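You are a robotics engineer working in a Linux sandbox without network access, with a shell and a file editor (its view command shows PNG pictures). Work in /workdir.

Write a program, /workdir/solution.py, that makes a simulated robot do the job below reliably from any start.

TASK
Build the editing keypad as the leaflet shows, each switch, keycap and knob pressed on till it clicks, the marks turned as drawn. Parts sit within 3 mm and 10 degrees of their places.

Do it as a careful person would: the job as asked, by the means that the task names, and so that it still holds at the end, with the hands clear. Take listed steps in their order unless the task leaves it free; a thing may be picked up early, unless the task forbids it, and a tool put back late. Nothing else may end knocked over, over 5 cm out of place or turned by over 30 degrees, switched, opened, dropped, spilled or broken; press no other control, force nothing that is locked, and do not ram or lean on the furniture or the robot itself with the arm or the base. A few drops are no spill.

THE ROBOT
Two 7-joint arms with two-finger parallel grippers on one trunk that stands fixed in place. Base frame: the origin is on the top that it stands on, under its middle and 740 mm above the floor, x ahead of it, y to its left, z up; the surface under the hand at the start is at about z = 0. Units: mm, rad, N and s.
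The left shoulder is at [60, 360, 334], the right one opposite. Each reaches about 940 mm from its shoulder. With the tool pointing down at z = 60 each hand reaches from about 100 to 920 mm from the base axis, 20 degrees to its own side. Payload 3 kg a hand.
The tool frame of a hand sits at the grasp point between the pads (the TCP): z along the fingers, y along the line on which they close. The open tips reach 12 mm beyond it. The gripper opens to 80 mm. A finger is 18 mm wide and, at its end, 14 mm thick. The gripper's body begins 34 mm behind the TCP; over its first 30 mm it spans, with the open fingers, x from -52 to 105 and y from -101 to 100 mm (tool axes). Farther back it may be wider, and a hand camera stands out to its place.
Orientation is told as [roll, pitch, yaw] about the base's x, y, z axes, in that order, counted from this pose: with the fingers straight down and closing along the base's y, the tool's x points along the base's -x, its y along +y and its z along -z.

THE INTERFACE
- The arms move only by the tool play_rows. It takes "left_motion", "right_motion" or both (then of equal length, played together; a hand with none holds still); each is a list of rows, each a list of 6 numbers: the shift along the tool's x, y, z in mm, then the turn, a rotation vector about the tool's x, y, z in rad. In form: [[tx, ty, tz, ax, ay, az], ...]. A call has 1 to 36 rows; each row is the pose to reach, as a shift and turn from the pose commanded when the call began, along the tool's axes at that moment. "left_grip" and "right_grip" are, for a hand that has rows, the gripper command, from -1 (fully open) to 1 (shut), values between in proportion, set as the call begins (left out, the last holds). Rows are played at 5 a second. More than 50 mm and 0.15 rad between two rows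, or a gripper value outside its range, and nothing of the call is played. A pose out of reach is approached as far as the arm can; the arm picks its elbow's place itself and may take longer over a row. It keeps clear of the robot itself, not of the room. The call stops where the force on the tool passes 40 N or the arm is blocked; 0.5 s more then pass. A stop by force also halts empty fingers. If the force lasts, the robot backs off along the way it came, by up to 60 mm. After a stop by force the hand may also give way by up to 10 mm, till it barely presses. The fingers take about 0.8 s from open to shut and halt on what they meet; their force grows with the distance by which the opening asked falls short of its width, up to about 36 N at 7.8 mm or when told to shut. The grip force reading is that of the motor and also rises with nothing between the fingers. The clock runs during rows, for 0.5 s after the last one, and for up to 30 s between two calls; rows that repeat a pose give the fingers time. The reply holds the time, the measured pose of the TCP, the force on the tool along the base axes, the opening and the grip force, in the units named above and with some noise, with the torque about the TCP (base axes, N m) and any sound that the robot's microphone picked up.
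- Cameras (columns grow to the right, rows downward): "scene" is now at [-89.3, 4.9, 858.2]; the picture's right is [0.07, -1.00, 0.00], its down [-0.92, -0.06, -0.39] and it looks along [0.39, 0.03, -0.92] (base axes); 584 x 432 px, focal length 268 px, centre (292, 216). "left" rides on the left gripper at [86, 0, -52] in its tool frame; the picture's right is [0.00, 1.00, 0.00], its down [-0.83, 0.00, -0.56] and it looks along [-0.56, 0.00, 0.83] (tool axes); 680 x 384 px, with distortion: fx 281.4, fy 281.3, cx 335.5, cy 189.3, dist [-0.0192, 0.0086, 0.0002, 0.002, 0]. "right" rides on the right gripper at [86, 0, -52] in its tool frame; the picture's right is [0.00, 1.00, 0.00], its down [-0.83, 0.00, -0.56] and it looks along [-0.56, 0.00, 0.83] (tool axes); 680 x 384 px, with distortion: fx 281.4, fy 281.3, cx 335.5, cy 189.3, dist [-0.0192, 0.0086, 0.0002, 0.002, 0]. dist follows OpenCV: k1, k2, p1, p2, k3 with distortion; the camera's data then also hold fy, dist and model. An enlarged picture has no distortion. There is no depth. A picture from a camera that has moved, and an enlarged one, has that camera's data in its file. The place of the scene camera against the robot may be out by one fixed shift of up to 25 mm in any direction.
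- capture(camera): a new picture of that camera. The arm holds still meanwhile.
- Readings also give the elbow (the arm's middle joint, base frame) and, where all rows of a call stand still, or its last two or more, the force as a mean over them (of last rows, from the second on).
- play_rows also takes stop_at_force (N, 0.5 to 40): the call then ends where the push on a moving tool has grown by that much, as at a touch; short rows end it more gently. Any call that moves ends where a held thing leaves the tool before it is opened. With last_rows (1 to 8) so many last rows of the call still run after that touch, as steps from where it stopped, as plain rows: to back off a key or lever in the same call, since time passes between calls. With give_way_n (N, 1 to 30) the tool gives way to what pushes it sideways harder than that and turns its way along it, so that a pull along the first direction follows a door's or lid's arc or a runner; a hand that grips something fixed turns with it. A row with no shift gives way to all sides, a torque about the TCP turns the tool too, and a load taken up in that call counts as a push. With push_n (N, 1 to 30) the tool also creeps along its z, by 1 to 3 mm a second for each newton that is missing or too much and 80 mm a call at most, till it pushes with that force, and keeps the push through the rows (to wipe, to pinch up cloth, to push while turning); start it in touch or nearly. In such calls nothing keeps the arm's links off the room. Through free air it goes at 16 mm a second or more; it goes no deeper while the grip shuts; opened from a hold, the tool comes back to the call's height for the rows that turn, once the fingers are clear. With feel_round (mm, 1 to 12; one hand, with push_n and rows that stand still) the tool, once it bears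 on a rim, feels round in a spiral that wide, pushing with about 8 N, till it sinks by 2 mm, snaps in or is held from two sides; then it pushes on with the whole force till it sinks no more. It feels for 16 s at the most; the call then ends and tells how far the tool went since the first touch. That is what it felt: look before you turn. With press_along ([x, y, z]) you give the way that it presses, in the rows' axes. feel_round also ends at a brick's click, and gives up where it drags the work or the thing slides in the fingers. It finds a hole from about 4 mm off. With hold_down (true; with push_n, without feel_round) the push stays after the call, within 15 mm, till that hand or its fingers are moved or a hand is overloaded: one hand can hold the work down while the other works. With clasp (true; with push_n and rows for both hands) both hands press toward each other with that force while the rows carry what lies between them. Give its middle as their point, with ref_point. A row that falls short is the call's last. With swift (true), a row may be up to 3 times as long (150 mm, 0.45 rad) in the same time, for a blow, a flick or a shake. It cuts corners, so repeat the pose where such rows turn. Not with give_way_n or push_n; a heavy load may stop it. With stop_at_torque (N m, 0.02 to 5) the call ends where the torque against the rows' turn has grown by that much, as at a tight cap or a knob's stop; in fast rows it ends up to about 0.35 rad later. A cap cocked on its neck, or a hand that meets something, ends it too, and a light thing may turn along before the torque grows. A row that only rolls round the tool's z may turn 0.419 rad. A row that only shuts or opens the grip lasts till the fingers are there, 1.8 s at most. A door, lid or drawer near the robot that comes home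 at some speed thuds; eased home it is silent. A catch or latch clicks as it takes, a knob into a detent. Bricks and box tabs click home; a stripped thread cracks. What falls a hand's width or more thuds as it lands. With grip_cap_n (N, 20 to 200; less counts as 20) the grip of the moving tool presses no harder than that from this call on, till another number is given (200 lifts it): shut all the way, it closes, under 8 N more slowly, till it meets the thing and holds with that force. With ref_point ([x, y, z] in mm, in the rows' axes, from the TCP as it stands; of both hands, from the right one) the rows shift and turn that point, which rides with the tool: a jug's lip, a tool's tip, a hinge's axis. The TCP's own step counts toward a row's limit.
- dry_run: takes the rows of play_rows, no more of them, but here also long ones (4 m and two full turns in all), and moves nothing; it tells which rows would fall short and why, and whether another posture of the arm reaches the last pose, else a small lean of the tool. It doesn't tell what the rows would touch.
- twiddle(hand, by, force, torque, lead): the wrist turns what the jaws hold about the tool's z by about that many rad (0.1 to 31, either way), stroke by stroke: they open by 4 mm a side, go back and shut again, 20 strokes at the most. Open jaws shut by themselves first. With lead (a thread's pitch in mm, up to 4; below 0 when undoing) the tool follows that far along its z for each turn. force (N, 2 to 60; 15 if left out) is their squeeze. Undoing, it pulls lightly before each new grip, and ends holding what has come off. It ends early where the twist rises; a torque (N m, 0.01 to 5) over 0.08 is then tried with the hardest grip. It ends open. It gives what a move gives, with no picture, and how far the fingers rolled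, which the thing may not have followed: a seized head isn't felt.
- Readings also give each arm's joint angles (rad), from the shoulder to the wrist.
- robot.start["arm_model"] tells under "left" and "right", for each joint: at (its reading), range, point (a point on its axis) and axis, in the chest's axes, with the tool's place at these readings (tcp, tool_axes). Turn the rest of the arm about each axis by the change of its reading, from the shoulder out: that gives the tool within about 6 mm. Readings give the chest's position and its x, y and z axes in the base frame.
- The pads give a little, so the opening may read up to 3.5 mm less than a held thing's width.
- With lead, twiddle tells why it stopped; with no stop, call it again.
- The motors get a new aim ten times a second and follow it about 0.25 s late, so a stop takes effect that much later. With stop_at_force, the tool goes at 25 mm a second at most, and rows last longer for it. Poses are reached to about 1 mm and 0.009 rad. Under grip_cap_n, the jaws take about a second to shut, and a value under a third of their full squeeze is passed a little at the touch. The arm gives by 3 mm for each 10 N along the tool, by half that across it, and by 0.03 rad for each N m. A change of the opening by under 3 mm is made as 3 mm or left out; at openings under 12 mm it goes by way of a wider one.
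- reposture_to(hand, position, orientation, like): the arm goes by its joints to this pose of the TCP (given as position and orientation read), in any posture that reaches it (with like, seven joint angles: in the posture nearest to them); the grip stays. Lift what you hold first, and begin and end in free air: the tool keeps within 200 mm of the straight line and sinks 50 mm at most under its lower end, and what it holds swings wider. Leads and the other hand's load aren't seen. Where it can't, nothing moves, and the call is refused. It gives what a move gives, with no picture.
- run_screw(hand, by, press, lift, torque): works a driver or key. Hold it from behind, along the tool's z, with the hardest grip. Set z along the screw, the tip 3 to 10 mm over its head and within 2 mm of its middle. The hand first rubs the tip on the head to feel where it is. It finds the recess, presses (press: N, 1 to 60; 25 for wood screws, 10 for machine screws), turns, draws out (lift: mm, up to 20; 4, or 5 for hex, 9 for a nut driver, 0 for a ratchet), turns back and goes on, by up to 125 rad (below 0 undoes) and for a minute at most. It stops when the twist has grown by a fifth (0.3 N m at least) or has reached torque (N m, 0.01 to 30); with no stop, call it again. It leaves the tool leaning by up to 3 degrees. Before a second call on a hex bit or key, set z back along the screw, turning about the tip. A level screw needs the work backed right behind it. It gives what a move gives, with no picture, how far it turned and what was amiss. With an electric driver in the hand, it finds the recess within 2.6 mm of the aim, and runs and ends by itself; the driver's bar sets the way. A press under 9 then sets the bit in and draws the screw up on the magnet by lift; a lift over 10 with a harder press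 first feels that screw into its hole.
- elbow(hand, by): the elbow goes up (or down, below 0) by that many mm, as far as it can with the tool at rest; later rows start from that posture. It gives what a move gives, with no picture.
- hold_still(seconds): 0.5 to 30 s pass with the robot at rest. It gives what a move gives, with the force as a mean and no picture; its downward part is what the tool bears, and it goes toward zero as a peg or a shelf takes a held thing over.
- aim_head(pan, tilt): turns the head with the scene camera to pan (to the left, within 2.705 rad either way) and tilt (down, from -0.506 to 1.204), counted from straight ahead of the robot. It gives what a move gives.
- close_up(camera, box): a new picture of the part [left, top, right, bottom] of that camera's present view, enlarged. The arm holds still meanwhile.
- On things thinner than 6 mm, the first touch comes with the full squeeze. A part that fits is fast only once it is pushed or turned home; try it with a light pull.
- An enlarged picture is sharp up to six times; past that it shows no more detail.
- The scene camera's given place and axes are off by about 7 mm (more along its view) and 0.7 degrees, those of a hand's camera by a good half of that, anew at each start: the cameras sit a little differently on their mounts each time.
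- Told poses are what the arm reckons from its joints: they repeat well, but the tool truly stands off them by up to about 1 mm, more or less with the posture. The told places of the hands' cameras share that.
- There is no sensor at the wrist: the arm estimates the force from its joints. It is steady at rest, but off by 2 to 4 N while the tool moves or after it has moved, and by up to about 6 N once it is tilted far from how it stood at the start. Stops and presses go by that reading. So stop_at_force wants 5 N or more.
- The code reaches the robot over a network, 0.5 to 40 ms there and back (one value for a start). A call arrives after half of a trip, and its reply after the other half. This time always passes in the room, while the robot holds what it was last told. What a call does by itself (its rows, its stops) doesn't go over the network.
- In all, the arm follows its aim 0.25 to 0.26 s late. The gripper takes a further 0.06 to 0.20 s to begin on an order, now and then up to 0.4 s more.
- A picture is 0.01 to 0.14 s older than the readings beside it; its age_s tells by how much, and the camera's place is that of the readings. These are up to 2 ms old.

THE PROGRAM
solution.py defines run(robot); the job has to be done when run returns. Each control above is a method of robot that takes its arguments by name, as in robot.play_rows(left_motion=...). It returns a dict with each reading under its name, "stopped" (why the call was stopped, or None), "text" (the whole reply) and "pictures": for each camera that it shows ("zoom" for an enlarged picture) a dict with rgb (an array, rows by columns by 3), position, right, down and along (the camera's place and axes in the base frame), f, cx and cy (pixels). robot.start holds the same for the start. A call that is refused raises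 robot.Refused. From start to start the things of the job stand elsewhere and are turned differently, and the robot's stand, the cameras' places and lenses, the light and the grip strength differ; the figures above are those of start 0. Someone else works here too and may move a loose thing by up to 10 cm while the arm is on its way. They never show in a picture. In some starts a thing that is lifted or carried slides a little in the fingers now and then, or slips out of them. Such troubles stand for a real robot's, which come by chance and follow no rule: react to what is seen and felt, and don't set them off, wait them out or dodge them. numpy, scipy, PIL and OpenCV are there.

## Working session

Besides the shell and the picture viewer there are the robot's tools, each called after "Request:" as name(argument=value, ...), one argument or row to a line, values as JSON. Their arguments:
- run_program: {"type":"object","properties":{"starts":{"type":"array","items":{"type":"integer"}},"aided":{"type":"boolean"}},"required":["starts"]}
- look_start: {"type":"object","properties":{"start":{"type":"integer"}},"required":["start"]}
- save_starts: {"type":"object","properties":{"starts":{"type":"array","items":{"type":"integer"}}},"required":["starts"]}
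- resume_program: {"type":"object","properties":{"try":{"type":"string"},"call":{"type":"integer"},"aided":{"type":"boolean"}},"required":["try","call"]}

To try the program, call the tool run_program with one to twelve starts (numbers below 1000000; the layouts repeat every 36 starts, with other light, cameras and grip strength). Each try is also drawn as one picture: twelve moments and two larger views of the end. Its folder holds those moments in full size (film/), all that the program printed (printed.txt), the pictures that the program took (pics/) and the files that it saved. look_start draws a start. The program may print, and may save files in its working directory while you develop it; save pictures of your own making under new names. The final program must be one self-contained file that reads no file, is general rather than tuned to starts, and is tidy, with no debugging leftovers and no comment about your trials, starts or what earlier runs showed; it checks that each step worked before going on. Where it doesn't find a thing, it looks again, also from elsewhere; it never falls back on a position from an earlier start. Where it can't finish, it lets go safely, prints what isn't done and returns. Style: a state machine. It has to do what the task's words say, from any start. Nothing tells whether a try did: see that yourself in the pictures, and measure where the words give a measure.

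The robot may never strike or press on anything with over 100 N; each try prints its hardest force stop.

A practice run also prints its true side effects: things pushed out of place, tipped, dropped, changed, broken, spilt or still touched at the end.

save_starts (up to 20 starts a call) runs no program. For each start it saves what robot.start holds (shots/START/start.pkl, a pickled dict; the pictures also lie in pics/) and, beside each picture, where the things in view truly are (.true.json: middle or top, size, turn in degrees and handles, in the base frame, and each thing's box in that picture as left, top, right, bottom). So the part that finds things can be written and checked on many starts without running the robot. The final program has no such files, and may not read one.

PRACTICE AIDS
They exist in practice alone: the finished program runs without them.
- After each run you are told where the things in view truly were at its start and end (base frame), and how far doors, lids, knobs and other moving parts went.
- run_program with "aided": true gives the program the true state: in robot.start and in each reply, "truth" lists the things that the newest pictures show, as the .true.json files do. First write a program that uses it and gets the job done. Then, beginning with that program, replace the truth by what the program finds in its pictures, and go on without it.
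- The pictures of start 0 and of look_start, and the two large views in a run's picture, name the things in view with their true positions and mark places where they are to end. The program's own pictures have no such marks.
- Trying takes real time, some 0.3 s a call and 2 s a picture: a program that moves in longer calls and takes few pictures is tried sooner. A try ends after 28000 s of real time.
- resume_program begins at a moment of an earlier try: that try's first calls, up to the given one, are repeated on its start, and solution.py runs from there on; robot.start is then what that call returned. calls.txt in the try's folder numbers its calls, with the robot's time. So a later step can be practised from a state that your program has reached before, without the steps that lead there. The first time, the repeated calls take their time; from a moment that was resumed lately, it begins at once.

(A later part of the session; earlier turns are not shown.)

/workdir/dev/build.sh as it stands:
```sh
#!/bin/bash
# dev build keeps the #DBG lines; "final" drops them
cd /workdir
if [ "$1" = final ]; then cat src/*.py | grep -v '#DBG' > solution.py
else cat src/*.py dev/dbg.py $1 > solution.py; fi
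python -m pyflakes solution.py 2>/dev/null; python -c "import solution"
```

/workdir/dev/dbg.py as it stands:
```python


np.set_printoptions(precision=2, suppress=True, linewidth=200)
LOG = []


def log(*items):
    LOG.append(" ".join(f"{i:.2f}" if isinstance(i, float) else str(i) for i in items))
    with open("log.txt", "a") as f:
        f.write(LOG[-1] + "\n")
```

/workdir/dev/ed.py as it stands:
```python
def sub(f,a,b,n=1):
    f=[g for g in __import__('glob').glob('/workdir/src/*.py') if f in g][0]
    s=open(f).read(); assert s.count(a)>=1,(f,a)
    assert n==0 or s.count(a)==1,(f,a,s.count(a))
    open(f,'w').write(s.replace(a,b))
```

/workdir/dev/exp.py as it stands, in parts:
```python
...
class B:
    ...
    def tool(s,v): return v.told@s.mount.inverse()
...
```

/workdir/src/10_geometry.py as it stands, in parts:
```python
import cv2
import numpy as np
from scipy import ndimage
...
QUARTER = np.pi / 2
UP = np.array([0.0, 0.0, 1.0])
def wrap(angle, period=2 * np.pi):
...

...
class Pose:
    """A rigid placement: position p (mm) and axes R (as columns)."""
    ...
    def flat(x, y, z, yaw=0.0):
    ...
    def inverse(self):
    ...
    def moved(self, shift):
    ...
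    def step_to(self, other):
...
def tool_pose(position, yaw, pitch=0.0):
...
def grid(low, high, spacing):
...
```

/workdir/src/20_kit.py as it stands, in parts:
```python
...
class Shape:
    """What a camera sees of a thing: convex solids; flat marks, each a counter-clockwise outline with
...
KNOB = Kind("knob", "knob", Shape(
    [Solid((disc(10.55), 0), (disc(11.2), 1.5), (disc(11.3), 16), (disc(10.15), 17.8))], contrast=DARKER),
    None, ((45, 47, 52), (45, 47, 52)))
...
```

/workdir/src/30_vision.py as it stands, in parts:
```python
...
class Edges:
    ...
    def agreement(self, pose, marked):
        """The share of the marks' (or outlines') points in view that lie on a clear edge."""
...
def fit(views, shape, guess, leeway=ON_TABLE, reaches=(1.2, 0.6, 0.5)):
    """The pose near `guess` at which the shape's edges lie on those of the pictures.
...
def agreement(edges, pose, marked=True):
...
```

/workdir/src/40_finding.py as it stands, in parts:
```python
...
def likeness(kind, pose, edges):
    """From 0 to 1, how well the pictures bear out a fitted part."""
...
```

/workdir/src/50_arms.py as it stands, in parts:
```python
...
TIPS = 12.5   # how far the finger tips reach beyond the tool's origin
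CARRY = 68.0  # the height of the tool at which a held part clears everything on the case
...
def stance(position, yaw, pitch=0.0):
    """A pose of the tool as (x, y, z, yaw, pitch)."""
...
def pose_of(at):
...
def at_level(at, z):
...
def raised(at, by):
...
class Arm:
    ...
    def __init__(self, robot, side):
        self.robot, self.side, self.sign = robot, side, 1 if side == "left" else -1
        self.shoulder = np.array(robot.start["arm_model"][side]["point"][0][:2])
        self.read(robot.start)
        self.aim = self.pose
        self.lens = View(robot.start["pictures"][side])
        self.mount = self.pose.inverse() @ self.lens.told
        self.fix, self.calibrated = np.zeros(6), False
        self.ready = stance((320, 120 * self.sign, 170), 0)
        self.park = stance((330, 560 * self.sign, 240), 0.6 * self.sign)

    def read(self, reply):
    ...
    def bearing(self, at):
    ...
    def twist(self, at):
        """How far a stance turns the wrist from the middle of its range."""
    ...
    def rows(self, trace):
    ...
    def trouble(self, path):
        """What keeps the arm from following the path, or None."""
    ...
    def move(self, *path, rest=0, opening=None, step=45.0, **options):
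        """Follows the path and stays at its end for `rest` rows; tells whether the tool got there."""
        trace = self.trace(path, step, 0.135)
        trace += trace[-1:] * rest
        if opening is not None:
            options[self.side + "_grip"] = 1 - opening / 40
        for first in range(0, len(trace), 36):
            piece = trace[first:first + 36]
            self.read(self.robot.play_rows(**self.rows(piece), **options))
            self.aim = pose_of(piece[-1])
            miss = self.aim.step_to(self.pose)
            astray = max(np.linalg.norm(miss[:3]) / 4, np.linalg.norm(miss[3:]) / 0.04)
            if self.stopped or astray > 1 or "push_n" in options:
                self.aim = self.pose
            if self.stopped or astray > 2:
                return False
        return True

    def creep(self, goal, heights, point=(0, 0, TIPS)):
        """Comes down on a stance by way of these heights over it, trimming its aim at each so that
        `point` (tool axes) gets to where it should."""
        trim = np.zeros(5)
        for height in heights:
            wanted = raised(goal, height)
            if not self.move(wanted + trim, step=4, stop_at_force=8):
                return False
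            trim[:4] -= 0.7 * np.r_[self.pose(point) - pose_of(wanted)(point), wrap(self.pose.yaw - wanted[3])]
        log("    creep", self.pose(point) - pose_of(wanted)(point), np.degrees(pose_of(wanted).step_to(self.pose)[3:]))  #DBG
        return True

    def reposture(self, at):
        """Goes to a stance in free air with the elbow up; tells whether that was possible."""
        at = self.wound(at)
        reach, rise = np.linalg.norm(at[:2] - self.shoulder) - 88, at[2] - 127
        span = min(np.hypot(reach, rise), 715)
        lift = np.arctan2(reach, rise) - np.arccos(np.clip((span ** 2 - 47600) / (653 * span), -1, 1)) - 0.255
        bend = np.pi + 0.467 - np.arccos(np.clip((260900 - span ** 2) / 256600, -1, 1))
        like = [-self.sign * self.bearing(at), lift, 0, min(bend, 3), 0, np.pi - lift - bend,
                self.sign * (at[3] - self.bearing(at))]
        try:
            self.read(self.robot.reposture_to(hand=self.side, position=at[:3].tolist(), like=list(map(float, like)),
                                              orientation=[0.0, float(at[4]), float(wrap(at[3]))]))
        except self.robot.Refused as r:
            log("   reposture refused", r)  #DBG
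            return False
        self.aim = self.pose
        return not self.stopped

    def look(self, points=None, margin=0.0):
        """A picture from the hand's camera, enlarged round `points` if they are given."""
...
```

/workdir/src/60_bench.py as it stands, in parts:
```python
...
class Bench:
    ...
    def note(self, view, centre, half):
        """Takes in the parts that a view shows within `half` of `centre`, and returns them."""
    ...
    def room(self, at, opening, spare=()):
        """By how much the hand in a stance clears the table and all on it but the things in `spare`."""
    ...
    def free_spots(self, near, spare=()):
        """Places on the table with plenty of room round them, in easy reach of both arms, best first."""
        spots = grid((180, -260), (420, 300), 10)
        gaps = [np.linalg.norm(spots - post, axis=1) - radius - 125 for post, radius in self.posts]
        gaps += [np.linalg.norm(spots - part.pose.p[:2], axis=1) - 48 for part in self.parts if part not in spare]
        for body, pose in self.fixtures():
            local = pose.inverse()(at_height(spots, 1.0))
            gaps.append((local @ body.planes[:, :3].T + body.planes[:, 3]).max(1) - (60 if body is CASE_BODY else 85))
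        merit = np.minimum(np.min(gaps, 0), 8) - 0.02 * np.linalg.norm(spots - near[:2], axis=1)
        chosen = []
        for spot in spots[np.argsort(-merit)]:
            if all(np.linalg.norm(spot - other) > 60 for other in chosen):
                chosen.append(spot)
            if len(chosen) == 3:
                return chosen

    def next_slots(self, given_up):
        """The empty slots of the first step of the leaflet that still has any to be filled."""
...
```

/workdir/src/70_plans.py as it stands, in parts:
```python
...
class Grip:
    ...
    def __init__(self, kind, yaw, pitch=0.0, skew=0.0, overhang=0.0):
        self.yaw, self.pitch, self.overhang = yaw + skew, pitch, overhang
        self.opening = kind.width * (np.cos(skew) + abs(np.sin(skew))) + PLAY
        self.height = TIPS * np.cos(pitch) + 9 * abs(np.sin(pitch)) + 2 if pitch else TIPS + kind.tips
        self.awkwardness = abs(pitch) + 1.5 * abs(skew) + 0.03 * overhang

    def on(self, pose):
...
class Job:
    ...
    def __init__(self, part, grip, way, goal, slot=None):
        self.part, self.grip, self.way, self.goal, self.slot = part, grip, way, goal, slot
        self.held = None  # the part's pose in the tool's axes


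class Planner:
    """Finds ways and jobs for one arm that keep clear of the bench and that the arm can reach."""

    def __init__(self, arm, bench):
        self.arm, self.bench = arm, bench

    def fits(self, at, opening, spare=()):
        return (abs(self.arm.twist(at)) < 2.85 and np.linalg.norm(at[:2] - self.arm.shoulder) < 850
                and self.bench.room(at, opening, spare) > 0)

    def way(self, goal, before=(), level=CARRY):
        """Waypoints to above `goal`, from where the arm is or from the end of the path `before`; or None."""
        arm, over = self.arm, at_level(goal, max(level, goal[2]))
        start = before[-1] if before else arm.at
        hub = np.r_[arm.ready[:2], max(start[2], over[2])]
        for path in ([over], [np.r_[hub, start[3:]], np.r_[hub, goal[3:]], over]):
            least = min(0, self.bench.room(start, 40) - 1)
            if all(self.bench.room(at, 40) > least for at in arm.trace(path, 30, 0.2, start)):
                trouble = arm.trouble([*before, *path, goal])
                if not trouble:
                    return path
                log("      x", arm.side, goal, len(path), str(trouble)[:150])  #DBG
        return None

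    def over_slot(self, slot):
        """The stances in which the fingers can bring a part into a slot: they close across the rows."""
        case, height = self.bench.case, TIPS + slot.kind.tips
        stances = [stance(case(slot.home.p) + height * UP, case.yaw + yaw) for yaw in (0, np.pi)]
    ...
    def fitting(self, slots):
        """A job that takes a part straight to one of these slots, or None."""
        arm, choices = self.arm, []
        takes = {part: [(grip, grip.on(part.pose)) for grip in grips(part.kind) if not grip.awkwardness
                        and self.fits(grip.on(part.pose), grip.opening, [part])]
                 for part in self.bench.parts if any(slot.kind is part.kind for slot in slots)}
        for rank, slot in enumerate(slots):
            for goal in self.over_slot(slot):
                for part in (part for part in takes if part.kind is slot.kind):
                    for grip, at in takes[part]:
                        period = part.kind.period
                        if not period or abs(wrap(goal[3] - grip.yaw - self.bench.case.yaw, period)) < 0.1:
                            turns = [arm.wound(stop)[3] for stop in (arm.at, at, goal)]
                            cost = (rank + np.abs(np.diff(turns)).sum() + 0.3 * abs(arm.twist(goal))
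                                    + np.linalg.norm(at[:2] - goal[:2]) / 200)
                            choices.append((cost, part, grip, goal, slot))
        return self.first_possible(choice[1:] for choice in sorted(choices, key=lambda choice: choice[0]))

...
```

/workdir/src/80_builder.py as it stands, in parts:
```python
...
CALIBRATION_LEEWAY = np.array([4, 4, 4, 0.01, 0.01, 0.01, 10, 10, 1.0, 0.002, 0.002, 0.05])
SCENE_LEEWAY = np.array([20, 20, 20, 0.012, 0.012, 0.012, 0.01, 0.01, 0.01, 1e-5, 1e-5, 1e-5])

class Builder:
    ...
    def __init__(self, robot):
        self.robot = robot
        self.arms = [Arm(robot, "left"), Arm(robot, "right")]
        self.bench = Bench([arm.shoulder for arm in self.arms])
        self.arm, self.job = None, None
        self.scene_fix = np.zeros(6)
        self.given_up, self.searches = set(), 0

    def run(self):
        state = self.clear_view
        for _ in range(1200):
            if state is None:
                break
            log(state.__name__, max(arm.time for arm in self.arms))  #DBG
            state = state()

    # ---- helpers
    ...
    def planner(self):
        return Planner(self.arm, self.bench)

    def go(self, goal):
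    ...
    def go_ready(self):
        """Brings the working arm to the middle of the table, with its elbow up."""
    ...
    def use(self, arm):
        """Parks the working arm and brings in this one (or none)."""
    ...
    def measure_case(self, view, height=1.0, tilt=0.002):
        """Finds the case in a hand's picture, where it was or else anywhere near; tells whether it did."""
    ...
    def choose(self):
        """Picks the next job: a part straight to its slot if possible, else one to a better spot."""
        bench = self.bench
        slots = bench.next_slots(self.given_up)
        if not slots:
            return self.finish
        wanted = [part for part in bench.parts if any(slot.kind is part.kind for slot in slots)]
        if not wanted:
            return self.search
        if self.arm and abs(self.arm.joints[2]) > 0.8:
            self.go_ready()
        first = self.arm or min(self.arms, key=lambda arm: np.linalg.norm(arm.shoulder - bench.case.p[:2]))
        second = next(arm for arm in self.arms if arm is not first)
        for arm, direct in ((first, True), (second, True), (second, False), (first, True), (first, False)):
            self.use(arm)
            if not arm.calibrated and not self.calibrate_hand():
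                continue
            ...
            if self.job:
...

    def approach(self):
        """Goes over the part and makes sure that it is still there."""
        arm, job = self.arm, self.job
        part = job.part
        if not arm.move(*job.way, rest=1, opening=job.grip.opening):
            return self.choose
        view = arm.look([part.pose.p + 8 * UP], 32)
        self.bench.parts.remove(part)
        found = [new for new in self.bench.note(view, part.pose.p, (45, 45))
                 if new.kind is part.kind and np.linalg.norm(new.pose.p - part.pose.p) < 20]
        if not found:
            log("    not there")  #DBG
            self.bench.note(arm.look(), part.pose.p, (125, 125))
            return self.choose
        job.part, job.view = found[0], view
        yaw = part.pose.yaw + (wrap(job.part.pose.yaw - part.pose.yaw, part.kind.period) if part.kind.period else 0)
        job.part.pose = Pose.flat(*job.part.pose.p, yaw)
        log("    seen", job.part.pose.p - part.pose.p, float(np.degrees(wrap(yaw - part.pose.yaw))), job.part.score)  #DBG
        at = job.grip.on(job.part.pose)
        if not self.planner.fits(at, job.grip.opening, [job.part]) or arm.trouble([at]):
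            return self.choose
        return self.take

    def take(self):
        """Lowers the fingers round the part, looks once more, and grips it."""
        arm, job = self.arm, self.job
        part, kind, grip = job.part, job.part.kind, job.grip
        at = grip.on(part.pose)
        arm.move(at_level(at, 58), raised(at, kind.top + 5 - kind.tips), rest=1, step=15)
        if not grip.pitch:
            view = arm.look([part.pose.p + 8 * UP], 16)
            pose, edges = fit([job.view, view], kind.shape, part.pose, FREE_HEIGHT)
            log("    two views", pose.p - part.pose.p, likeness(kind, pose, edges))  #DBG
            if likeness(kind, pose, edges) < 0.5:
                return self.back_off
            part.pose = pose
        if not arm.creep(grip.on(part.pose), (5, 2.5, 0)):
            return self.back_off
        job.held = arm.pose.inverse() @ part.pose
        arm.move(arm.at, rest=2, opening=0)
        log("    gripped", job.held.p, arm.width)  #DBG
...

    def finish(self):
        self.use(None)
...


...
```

```bash
cd /workdir; python - <<'E'
import sys; sys.path.insert(0,'dev')
from ed import sub
sub('50_','stance((320, 120 * self.sign, 170), 0)','stance((330, 0, 200), 0)')
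sub('50_','''            self.read(self.robot.play_rows(**self.rows(piece), **options))
            self.aim = pose_of(piece[-1])
            miss = self.aim.step_to(self.pose)
            astray = max(np.linalg.norm(miss[:3]) / 4, np.linalg.norm(miss[3:]) / 0.04)
            if self.stopped or astray > 1 or "push_n" in options:
                self.aim = self.pose
            if self.stopped or astray > 2:
                return False
''','''            reply = self.robot.play_rows(**self.rows(piece), **options)
            self.read(reply)
            self.aim = pose_of(piece[-1])
            miss = self.aim.step_to(self.pose)
            astray = np.linalg.norm(miss[:3]) > 10 or np.linalg.norm(miss[3:]) > 0.08
            if not self.stopped and (np.linalg.norm(miss[:3]) > 3 or np.linalg.norm(miss[3:]) > 0.03): log("   ASTRAY", miss, {k: v for k, v in reply.items() if "short" in k or "command" in str(v)[:200]})  #DBG
            if self.stopped or "commanded pose" in reply["text"]:
                self.aim = self.pose
            if self.stopped or astray:
                return False
''')
sub('50_','trim[:4] -= 0.7 *','trim[:4] -= 0.5 *')
sub('50_','''    def reposture(self, at):''','''    def touch_down(self, z, force=6):
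        """Sinks slowly toward this height; tells whether the tool met something on the way."""
        self.move(at_level(self.at, z), step=1.5, stop_at_force=force)
        return bool(self.stopped)

    def reposture(self, at):''')
sub('60_','''        gaps = [np.linalg.norm(spots - post, axis=1) - radius - 125 for post, radius in self.posts]
''','''        gaps = [(np.linalg.norm(spots - post, axis=1) - 2 * radius - 120) / 4 for post, radius in self.posts]
''')
sub('70_','''        self.held = None  # the part's pose in the tool's axes
''','''        self.held = None  # the part's pose in the tool's axes
        self.presses = 0
''')
sub('70_','''    def __init__(self, arm, bench):
        self.arm, self.bench = arm, bench

    def fits(self, at, opening, spare=()):
        return (abs(self.arm.twist(at)) < 2.85 and np.linalg.norm(at[:2] - self.arm.shoulder) < 850
                and self.bench.room(at, opening, spare) > 0)
''','''    def __init__(self, arm, bench):
        self.arm, self.bench = arm, bench
        self.setbacks = []  # the stances in which something went wrong

    def mistrust(self, at):
        return sum(np.linalg.norm((at - bad)[:2]) < 12 and abs(wrap(at[3] - bad[3])) + abs(at[4] - bad[4]) < 0.25
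                   for bad in self.setbacks)

    def fits(self, at, opening, spare=()):
        return (abs(self.arm.twist(at)) < 2.8 and (at[4] != 0) * -200 + 235 < np.linalg.norm(at[:2] - self.arm.shoulder) < 850
                and self.mistrust(at) < 2 and self.bench.room(at, opening, spare) > 0)

    def viewpoint(self, point):
        """The way to a stance from which the hand's camera looks down on a point, or None."""
        arm = self.arm
        outward = Pose.flat(*point[:2], 0, arm.bearing(point))
        for aside, yaw, pitch in itertools.product((0, 60, -60, 120), (0, -QUARTER, QUARTER, np.pi), (0.5, 0)):
            pose = tool_pose(outward((aside, 0, 0)), outward.yaw + arm.sign * yaw, pitch)
            at = stance(pose.p + 110 * UP, pose.yaw, pitch)
            way = self.fits(at, 80) and self.way(at)
            if way:
                return way
        return None
''')
sub('70_','''                                    + np.linalg.norm(at[:2] - goal[:2]) / 200)''','''                                    + np.linalg.norm(at[:2] - goal[:2]) / 200 + 5 * (self.mistrust(at) + self.mistrust(goal)))''')
sub('10_','import cv2\n','import itertools\n\nimport cv2\n')
s=open('src/80_builder.py').read()
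i=s.index('    def approach(self):'); j=s.index('    def finish(self):')
s=s[:i]+'''    def approach(self):
        """Goes over the part and makes sure that it is still there."""
        arm, job = self.arm, self.job
        part = job.part
        if not arm.move(*job.way, rest=1, opening=job.grip.opening):
            return self.setback(job.grip.on(part.pose), self.choose)
        view = arm.look([part.pose.p + 8 * UP], 32)
        self.bench.parts.remove(part)
        found = [new for new in self.bench.note(view, part.pose.p, (45, 45))
                 if new.kind is part.kind and np.linalg.norm(new.pose.p - part.pose.p) < 20]
        if not found:
            log("    not there")  #DBG
            self.lost_at = part.pose.p
            self.bench.note(arm.look(), part.pose.p, (125, 125))
            return self.setback(job.grip.on(part.pose), self.choose)
        job.part = found[0]
        yaw = part.pose.yaw + (wrap(job.part.pose.yaw - part.pose.yaw, part.kind.period) if part.kind.period else 0)
        job.part.pose = Pose.flat(*job.part.pose.p, yaw)
        log("    seen", job.part.pose.p - part.pose.p, float(np.degrees(wrap(yaw - part.pose.yaw))), job.part.score)  #DBG
        at = job.grip.on(job.part.pose)
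        if not self.planner.fits(at, job.grip.opening, [job.part]) or arm.trouble([at]):
            return self.setback(at, self.choose)
        return self.take

    def take(self):
        """Lowers the fingers round the part, feels for the table, and grips the part at the right height."""
        arm, job = self.arm, self.job
        part, kind, grip = job.part, job.part.kind, job.grip
        at = grip.on(part.pose)
        if not arm.move(at_level(at, 58), raised(at, kind.top + 5 - grip.tips), rest=2, step=15):
            return self.back_off
        view = arm.look([part.pose.p + 8 * UP], 16)
        pose, edges = fit([view], kind.shape, part.pose, reaches=(2.5, 1.2, 0.6, 0.5))
        log("    two views", pose.p - part.pose.p, likeness(kind, pose, edges))  #DBG
        if likeness(kind, pose, edges) < (0.4 if grip.pitch else 0.6):
            return self.back_off
        grounded = raised(grip.on(part.pose if grip.pitch else pose), -grip.tips)
        if not arm.creep(grounded, (4,)) or not arm.touch_down(grounded[2] - 6):
            return self.back_off
        table = arm.pose.p[2] - grounded[2]
        if abs(table) > 2.5:
            return self.back_off
        part.pose = fit([view], kind.shape, pose.moved(table * UP))[0]
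        arm.creep(at_level(arm.at, grounded[2] + table + grip.tips), (-grip.tips / 3, 0) if grip.tips > 3 else (0,))
        job.held = arm.pose.inverse() @ part.pose
        arm.move(arm.at, rest=2, opening=0)
        log("    gripped", table, job.held.p, arm.width)  #DBG
        if arm.stopped or not kind.width - 4 < arm.width < grip.opening - 3:
            return self.back_off
        self.bench.parts.remove(part)
        return self.carry

    def back_off(self):
        arm, job = self.arm, self.job
        arm.move(arm.at, rest=1, opening=job.grip.opening)
        arm.move(at_level(arm.at, CARRY))
        job.part.pose = Pose.flat(*job.part.pose.p[:2], 0, job.part.pose.yaw)
        return self.setback(arm.at, self.choose)

    def carry(self):
        arm, job = self.arm, self.job
        if arm.move(at_level(arm.at, CARRY)) and not self.planner.way(job.goal):
            self.go_ready()
        if arm.stopped or not self.go(job.goal):
            return self.mishap
        return self.aim if job.slot else self.set_down

    def mishap(self):
        arm = self.arm
        log("    MISHAP", arm.stopped, arm.width, arm.pose.p)  #DBG
        print("MISHAP", arm.time, self.job.part.kind.name, arm.width, arm.pose.p)  #DBG
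        if arm.width > self.job.part.kind.width - 5:
            return self.setback(self.job.goal, self.put_aside)
        self.lost_at = arm.pose.p
        arm.move(at_level(arm.at, 110), rest=1, opening=60)
        self.bench.note(arm.look(), arm.pose.p, (125, 125))
        return self.choose

    def put_aside(self):
        arm, job = self.arm, self.job
        arm.move(at_level(arm.at, CARRY))
        job.slot = None
        for spot in self.bench.free_spots(arm.at):
            job.goal = stance((*spot, job.grip.height), arm.at[3], arm.at[4])
            if self.go(job.goal):
                break
        return self.set_down

    def set_down(self):
        arm, job = self.arm, self.job
        arm.move(at_level(arm.at, job.goal[2] + 9), step=15)
        arm.touch_down(job.goal[2] - 8)
        pose = arm.pose @ job.held
        arm.move(arm.at, rest=2, opening=job.grip.opening + 3)
        arm.move(at_level(arm.at, CARRY), rest=1)
        self.lost_at = pose.p
        found = self.bench.note(arm.look([pose.p], 32), pose.p, (40, 40))
        log("    set down", pose.p, [(part.kind.name, part.pose.p) for part in found])  #DBG
        return self.choose

    def aim(self):
        """Measures how the part sits in the fingers and where its slot is, and brings the two together."""
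        arm, job, slot = self.arm, self.job, self.job.slot
        kind = slot.kind
        view = arm.look([arm.pose(job.held.p) + 6 * UP], 15)
        guess = view.tool @ Pose(job.held.p * (1, 0, 1), job.held.R)
        pose, edges = fit([view], kind.shape, guess, np.array([1.5, 1.5, 0.02, 0.02, 0.02, 0.05]), (2, 1, 0.6, 0.5))
        loose, _ = fit([view], kind.shape, pose, np.array([2, 2, 2, 0.03, 0.03, 0.03]), (0.6, 0.5))  #DBG
        held = view.tool.inverse() @ pose
        log("    held", held.p - job.held.p, np.degrees(guess.step_to(pose)[3:]), likeness(kind, pose, edges), "free", (view.tool.inverse() @ loose).p - job.held.p, held.p)  #DBG
        if likeness(kind, pose, edges) < 0.55 or pose.tilt > 0.08 or abs(held.p[0] - job.held.p[0]) > 1.5:
            print("SLID", arm.time, slot.name, held.p - job.held.p, round(pose.tilt, 2), round(likeness(kind, pose, edges), 2))  #DBG
            return self.setback(job.goal, self.put_aside)
        view = arm.look()
        view.screens.append((kind.body, pose))
        case = self.measure_case(view)
        if not case:
            return self.setback(job.goal, self.put_aside)
        yaw = arm.pose.yaw + (wrap(case.yaw - pose.yaw, kind.period) if kind.period else wrap(case.yaw - arm.pose.yaw, np.pi))
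        rim = case((*slot.home.p[:2], slot.rim))
        job.goal = stance(rim - tool_pose((0, 0, 0), yaw)(held.p), yaw)
        job.point = held.p
        if not self.planner.fits(job.goal, job.grip.opening, [self.bench.case]):
            return self.setback(job.goal, self.put_aside)
        arm.move(at_level(job.goal, CARRY), raised(job.goal, 9), step=15)
        arm.creep(job.goal, (6, 4, 2), held.p)
        return self.press

    def press(self):
        """Sets the part on its slot with a light touch, then pushes till it clicks."""
        arm, job, slot = self.arm, self.job, self.job.slot
        seat = job.goal[2] - slot.rim + slot.home.p[2]
        arm.touch_down(seat - 4)
        sunk = job.goal[2] - arm.pose.p[2]
        log("    touch", sunk, arm.clicked, arm.pose.p[:2] - job.goal[:2])  #DBG
        if not arm.clicked and sunk > 1.8:
            arm.touch_down(seat - 9, 22)
            log("    push", job.goal[2] - arm.pose.p[2], arm.clicked, arm.force)  #DBG
        if not arm.clicked:
            arm.look([arm.pose(job.point)], 20)  #DBG
            arm.move(at_level(arm.at, arm.pose.p[2]), rest=2, push_n=25, feel_round=2.5)
            log("    feel", job.goal[2] - arm.pose.p[2], arm.clicked, arm.force, arm.pose.p[:2] - job.goal[:2])  #DBG
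        if arm.clicked:
            return self.let_go
        arm.move(at_level(arm.at, CARRY), rest=1, step=15)
        job.presses += 1
        return self.aim if job.presses < 2 else self.setback(job.goal, self.put_aside)

    def let_go(self):
        """Opens the fingers and checks that the part stays where it belongs."""
        arm, job, slot = self.arm, self.job, self.job.slot
        if arm.pose.p[2] - arm.at[2] > 1:
            arm.move(at_level(arm.at, arm.pose.p[2]))
        arm.move(raised(arm.at, 0.5), rest=2, opening=job.grip.opening)
        arm.move(at_level(arm.at, CARRY), rest=1)
        home = self.bench.case @ slot.home
        view = arm.look([home.p + 8 * UP], 20)
        shape = Shape([], slot.kind.shape.marks) if slot.kind.shape.marks else slot.kind.shape
        pose, edges = fit([view], shape, home, np.array([2, 2, 0.05, 1e-5, 1e-5, 0.1]), (3, 2, 1, 0.5))
        log("    after", home.step_to(pose)[:3], float(np.degrees(home.step_to(pose)[5])), agreement(edges, pose, slot.kind is not KNOB))  #DBG
        slot.filled = True
        return self.choose

    def search(self):
        """Looks with the hands' cameras for what the present step lacks, first where it is most likely to be."""
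        bench = self.bench
        slots = bench.next_slots(self.given_up)
        self.searches += 1
        if self.searches > 4:
            self.given_up.update(slots)
            return self.choose
        for planner in self.planners.values():
            planner.setbacks.clear()
        known = len([part for part in bench.parts if any(slot.kind is part.kind for slot in slots)])
        if known:
            return self.survey
        likely = [HIDDEN_ZONE] if self.lost_at is None else [self.lost_at[:2], HIDDEN_ZONE]
        spots = likely + sorted(grid((60, -340), (500, 500), 125), key=lambda spot: min(np.linalg.norm(spot - likely, axis=1)))[:8]
        for spot in spots:
            self.use(min(self.arms, key=lambda arm: np.linalg.norm(arm.shoulder - spot)))
            way = self.planner.viewpoint(spot)
            if way and self.arm.move(*way, rest=1, opening=80):
                found = bench.note(self.arm.look([(*spot, 5)], 75), spot, (110, 110))
                log("    searched", spot, [(part.kind.name[:5], *map(int, part.pose.p[:2])) for part in found])  #DBG
                if any(slot.kind is part.kind for slot in slots for part in found):
                    self.searches -= 1
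                    return self.choose
        self.given_up.update(slots)
        return self.choose

'''+s[j:]
s=s.replace('''        self.given_up, self.searches = set(), 0
''','''        self.planners = {arm: Planner(arm, self.bench) for arm in self.arms}
        self.given_up, self.searches, self.lost_at = set(), 0, None
''').replace("return Planner(self.arm, self.bench)\n","""return self.planners[self.arm]

    def setback(self, at, state):
        self.planner.setbacks.append(at)
        return state
""").replace("if self.arm and abs(self.arm.joints[2]) > 0.8:","if self.arm and max(abs(self.arm.joints[2]), abs(self.arm.joints[4])) > 0.6:")
s=s.replace("SCENE_LEEWAY =","HIDDEN_ZONE = np.array([220.0, 400.0])  # the left shoulder stands between this and the scene camera\nSCENE_LEEWAY =")
s=s.replace("            state = state()\n","            if max(arm.time for arm in self.arms) > 1100: state = self.finish  #DBG\n            state = state()\n")
open('src/80_builder.py','w').write(s)
sub('70_','''        self.height = TIPS * np.cos(pitch) + 9 * abs(np.sin(pitch)) + 2 if pitch else TIPS + kind.tips
''','''        self.tips = 1.0 if pitch else kind.tips
        self.height = TIPS * np.cos(pitch) + 9 * abs(np.sin(pitch)) + self.tips
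''')
E
sed -i "s/elif w\[0\]=='two': .*/elif w[0]=='two': n=num(l); line+=f' v{n[3]}'/; s/elif w\[0\]=='gripped': .*/elif w[0]=='gripped': line+=f' z{float(w[1]):.1f} w'+w[-1][:-1]/" dev/brief.py; sed -i "s/elif w\[0\]=='held': .*/elif w[0]=='held': n=num(l); line+=f' h{float(n[0]):.1f}\/{n[6]}\/{float(n[9]):.1f}'/" dev/brief.py; dev/build.sh
```

```text
(no output)
```

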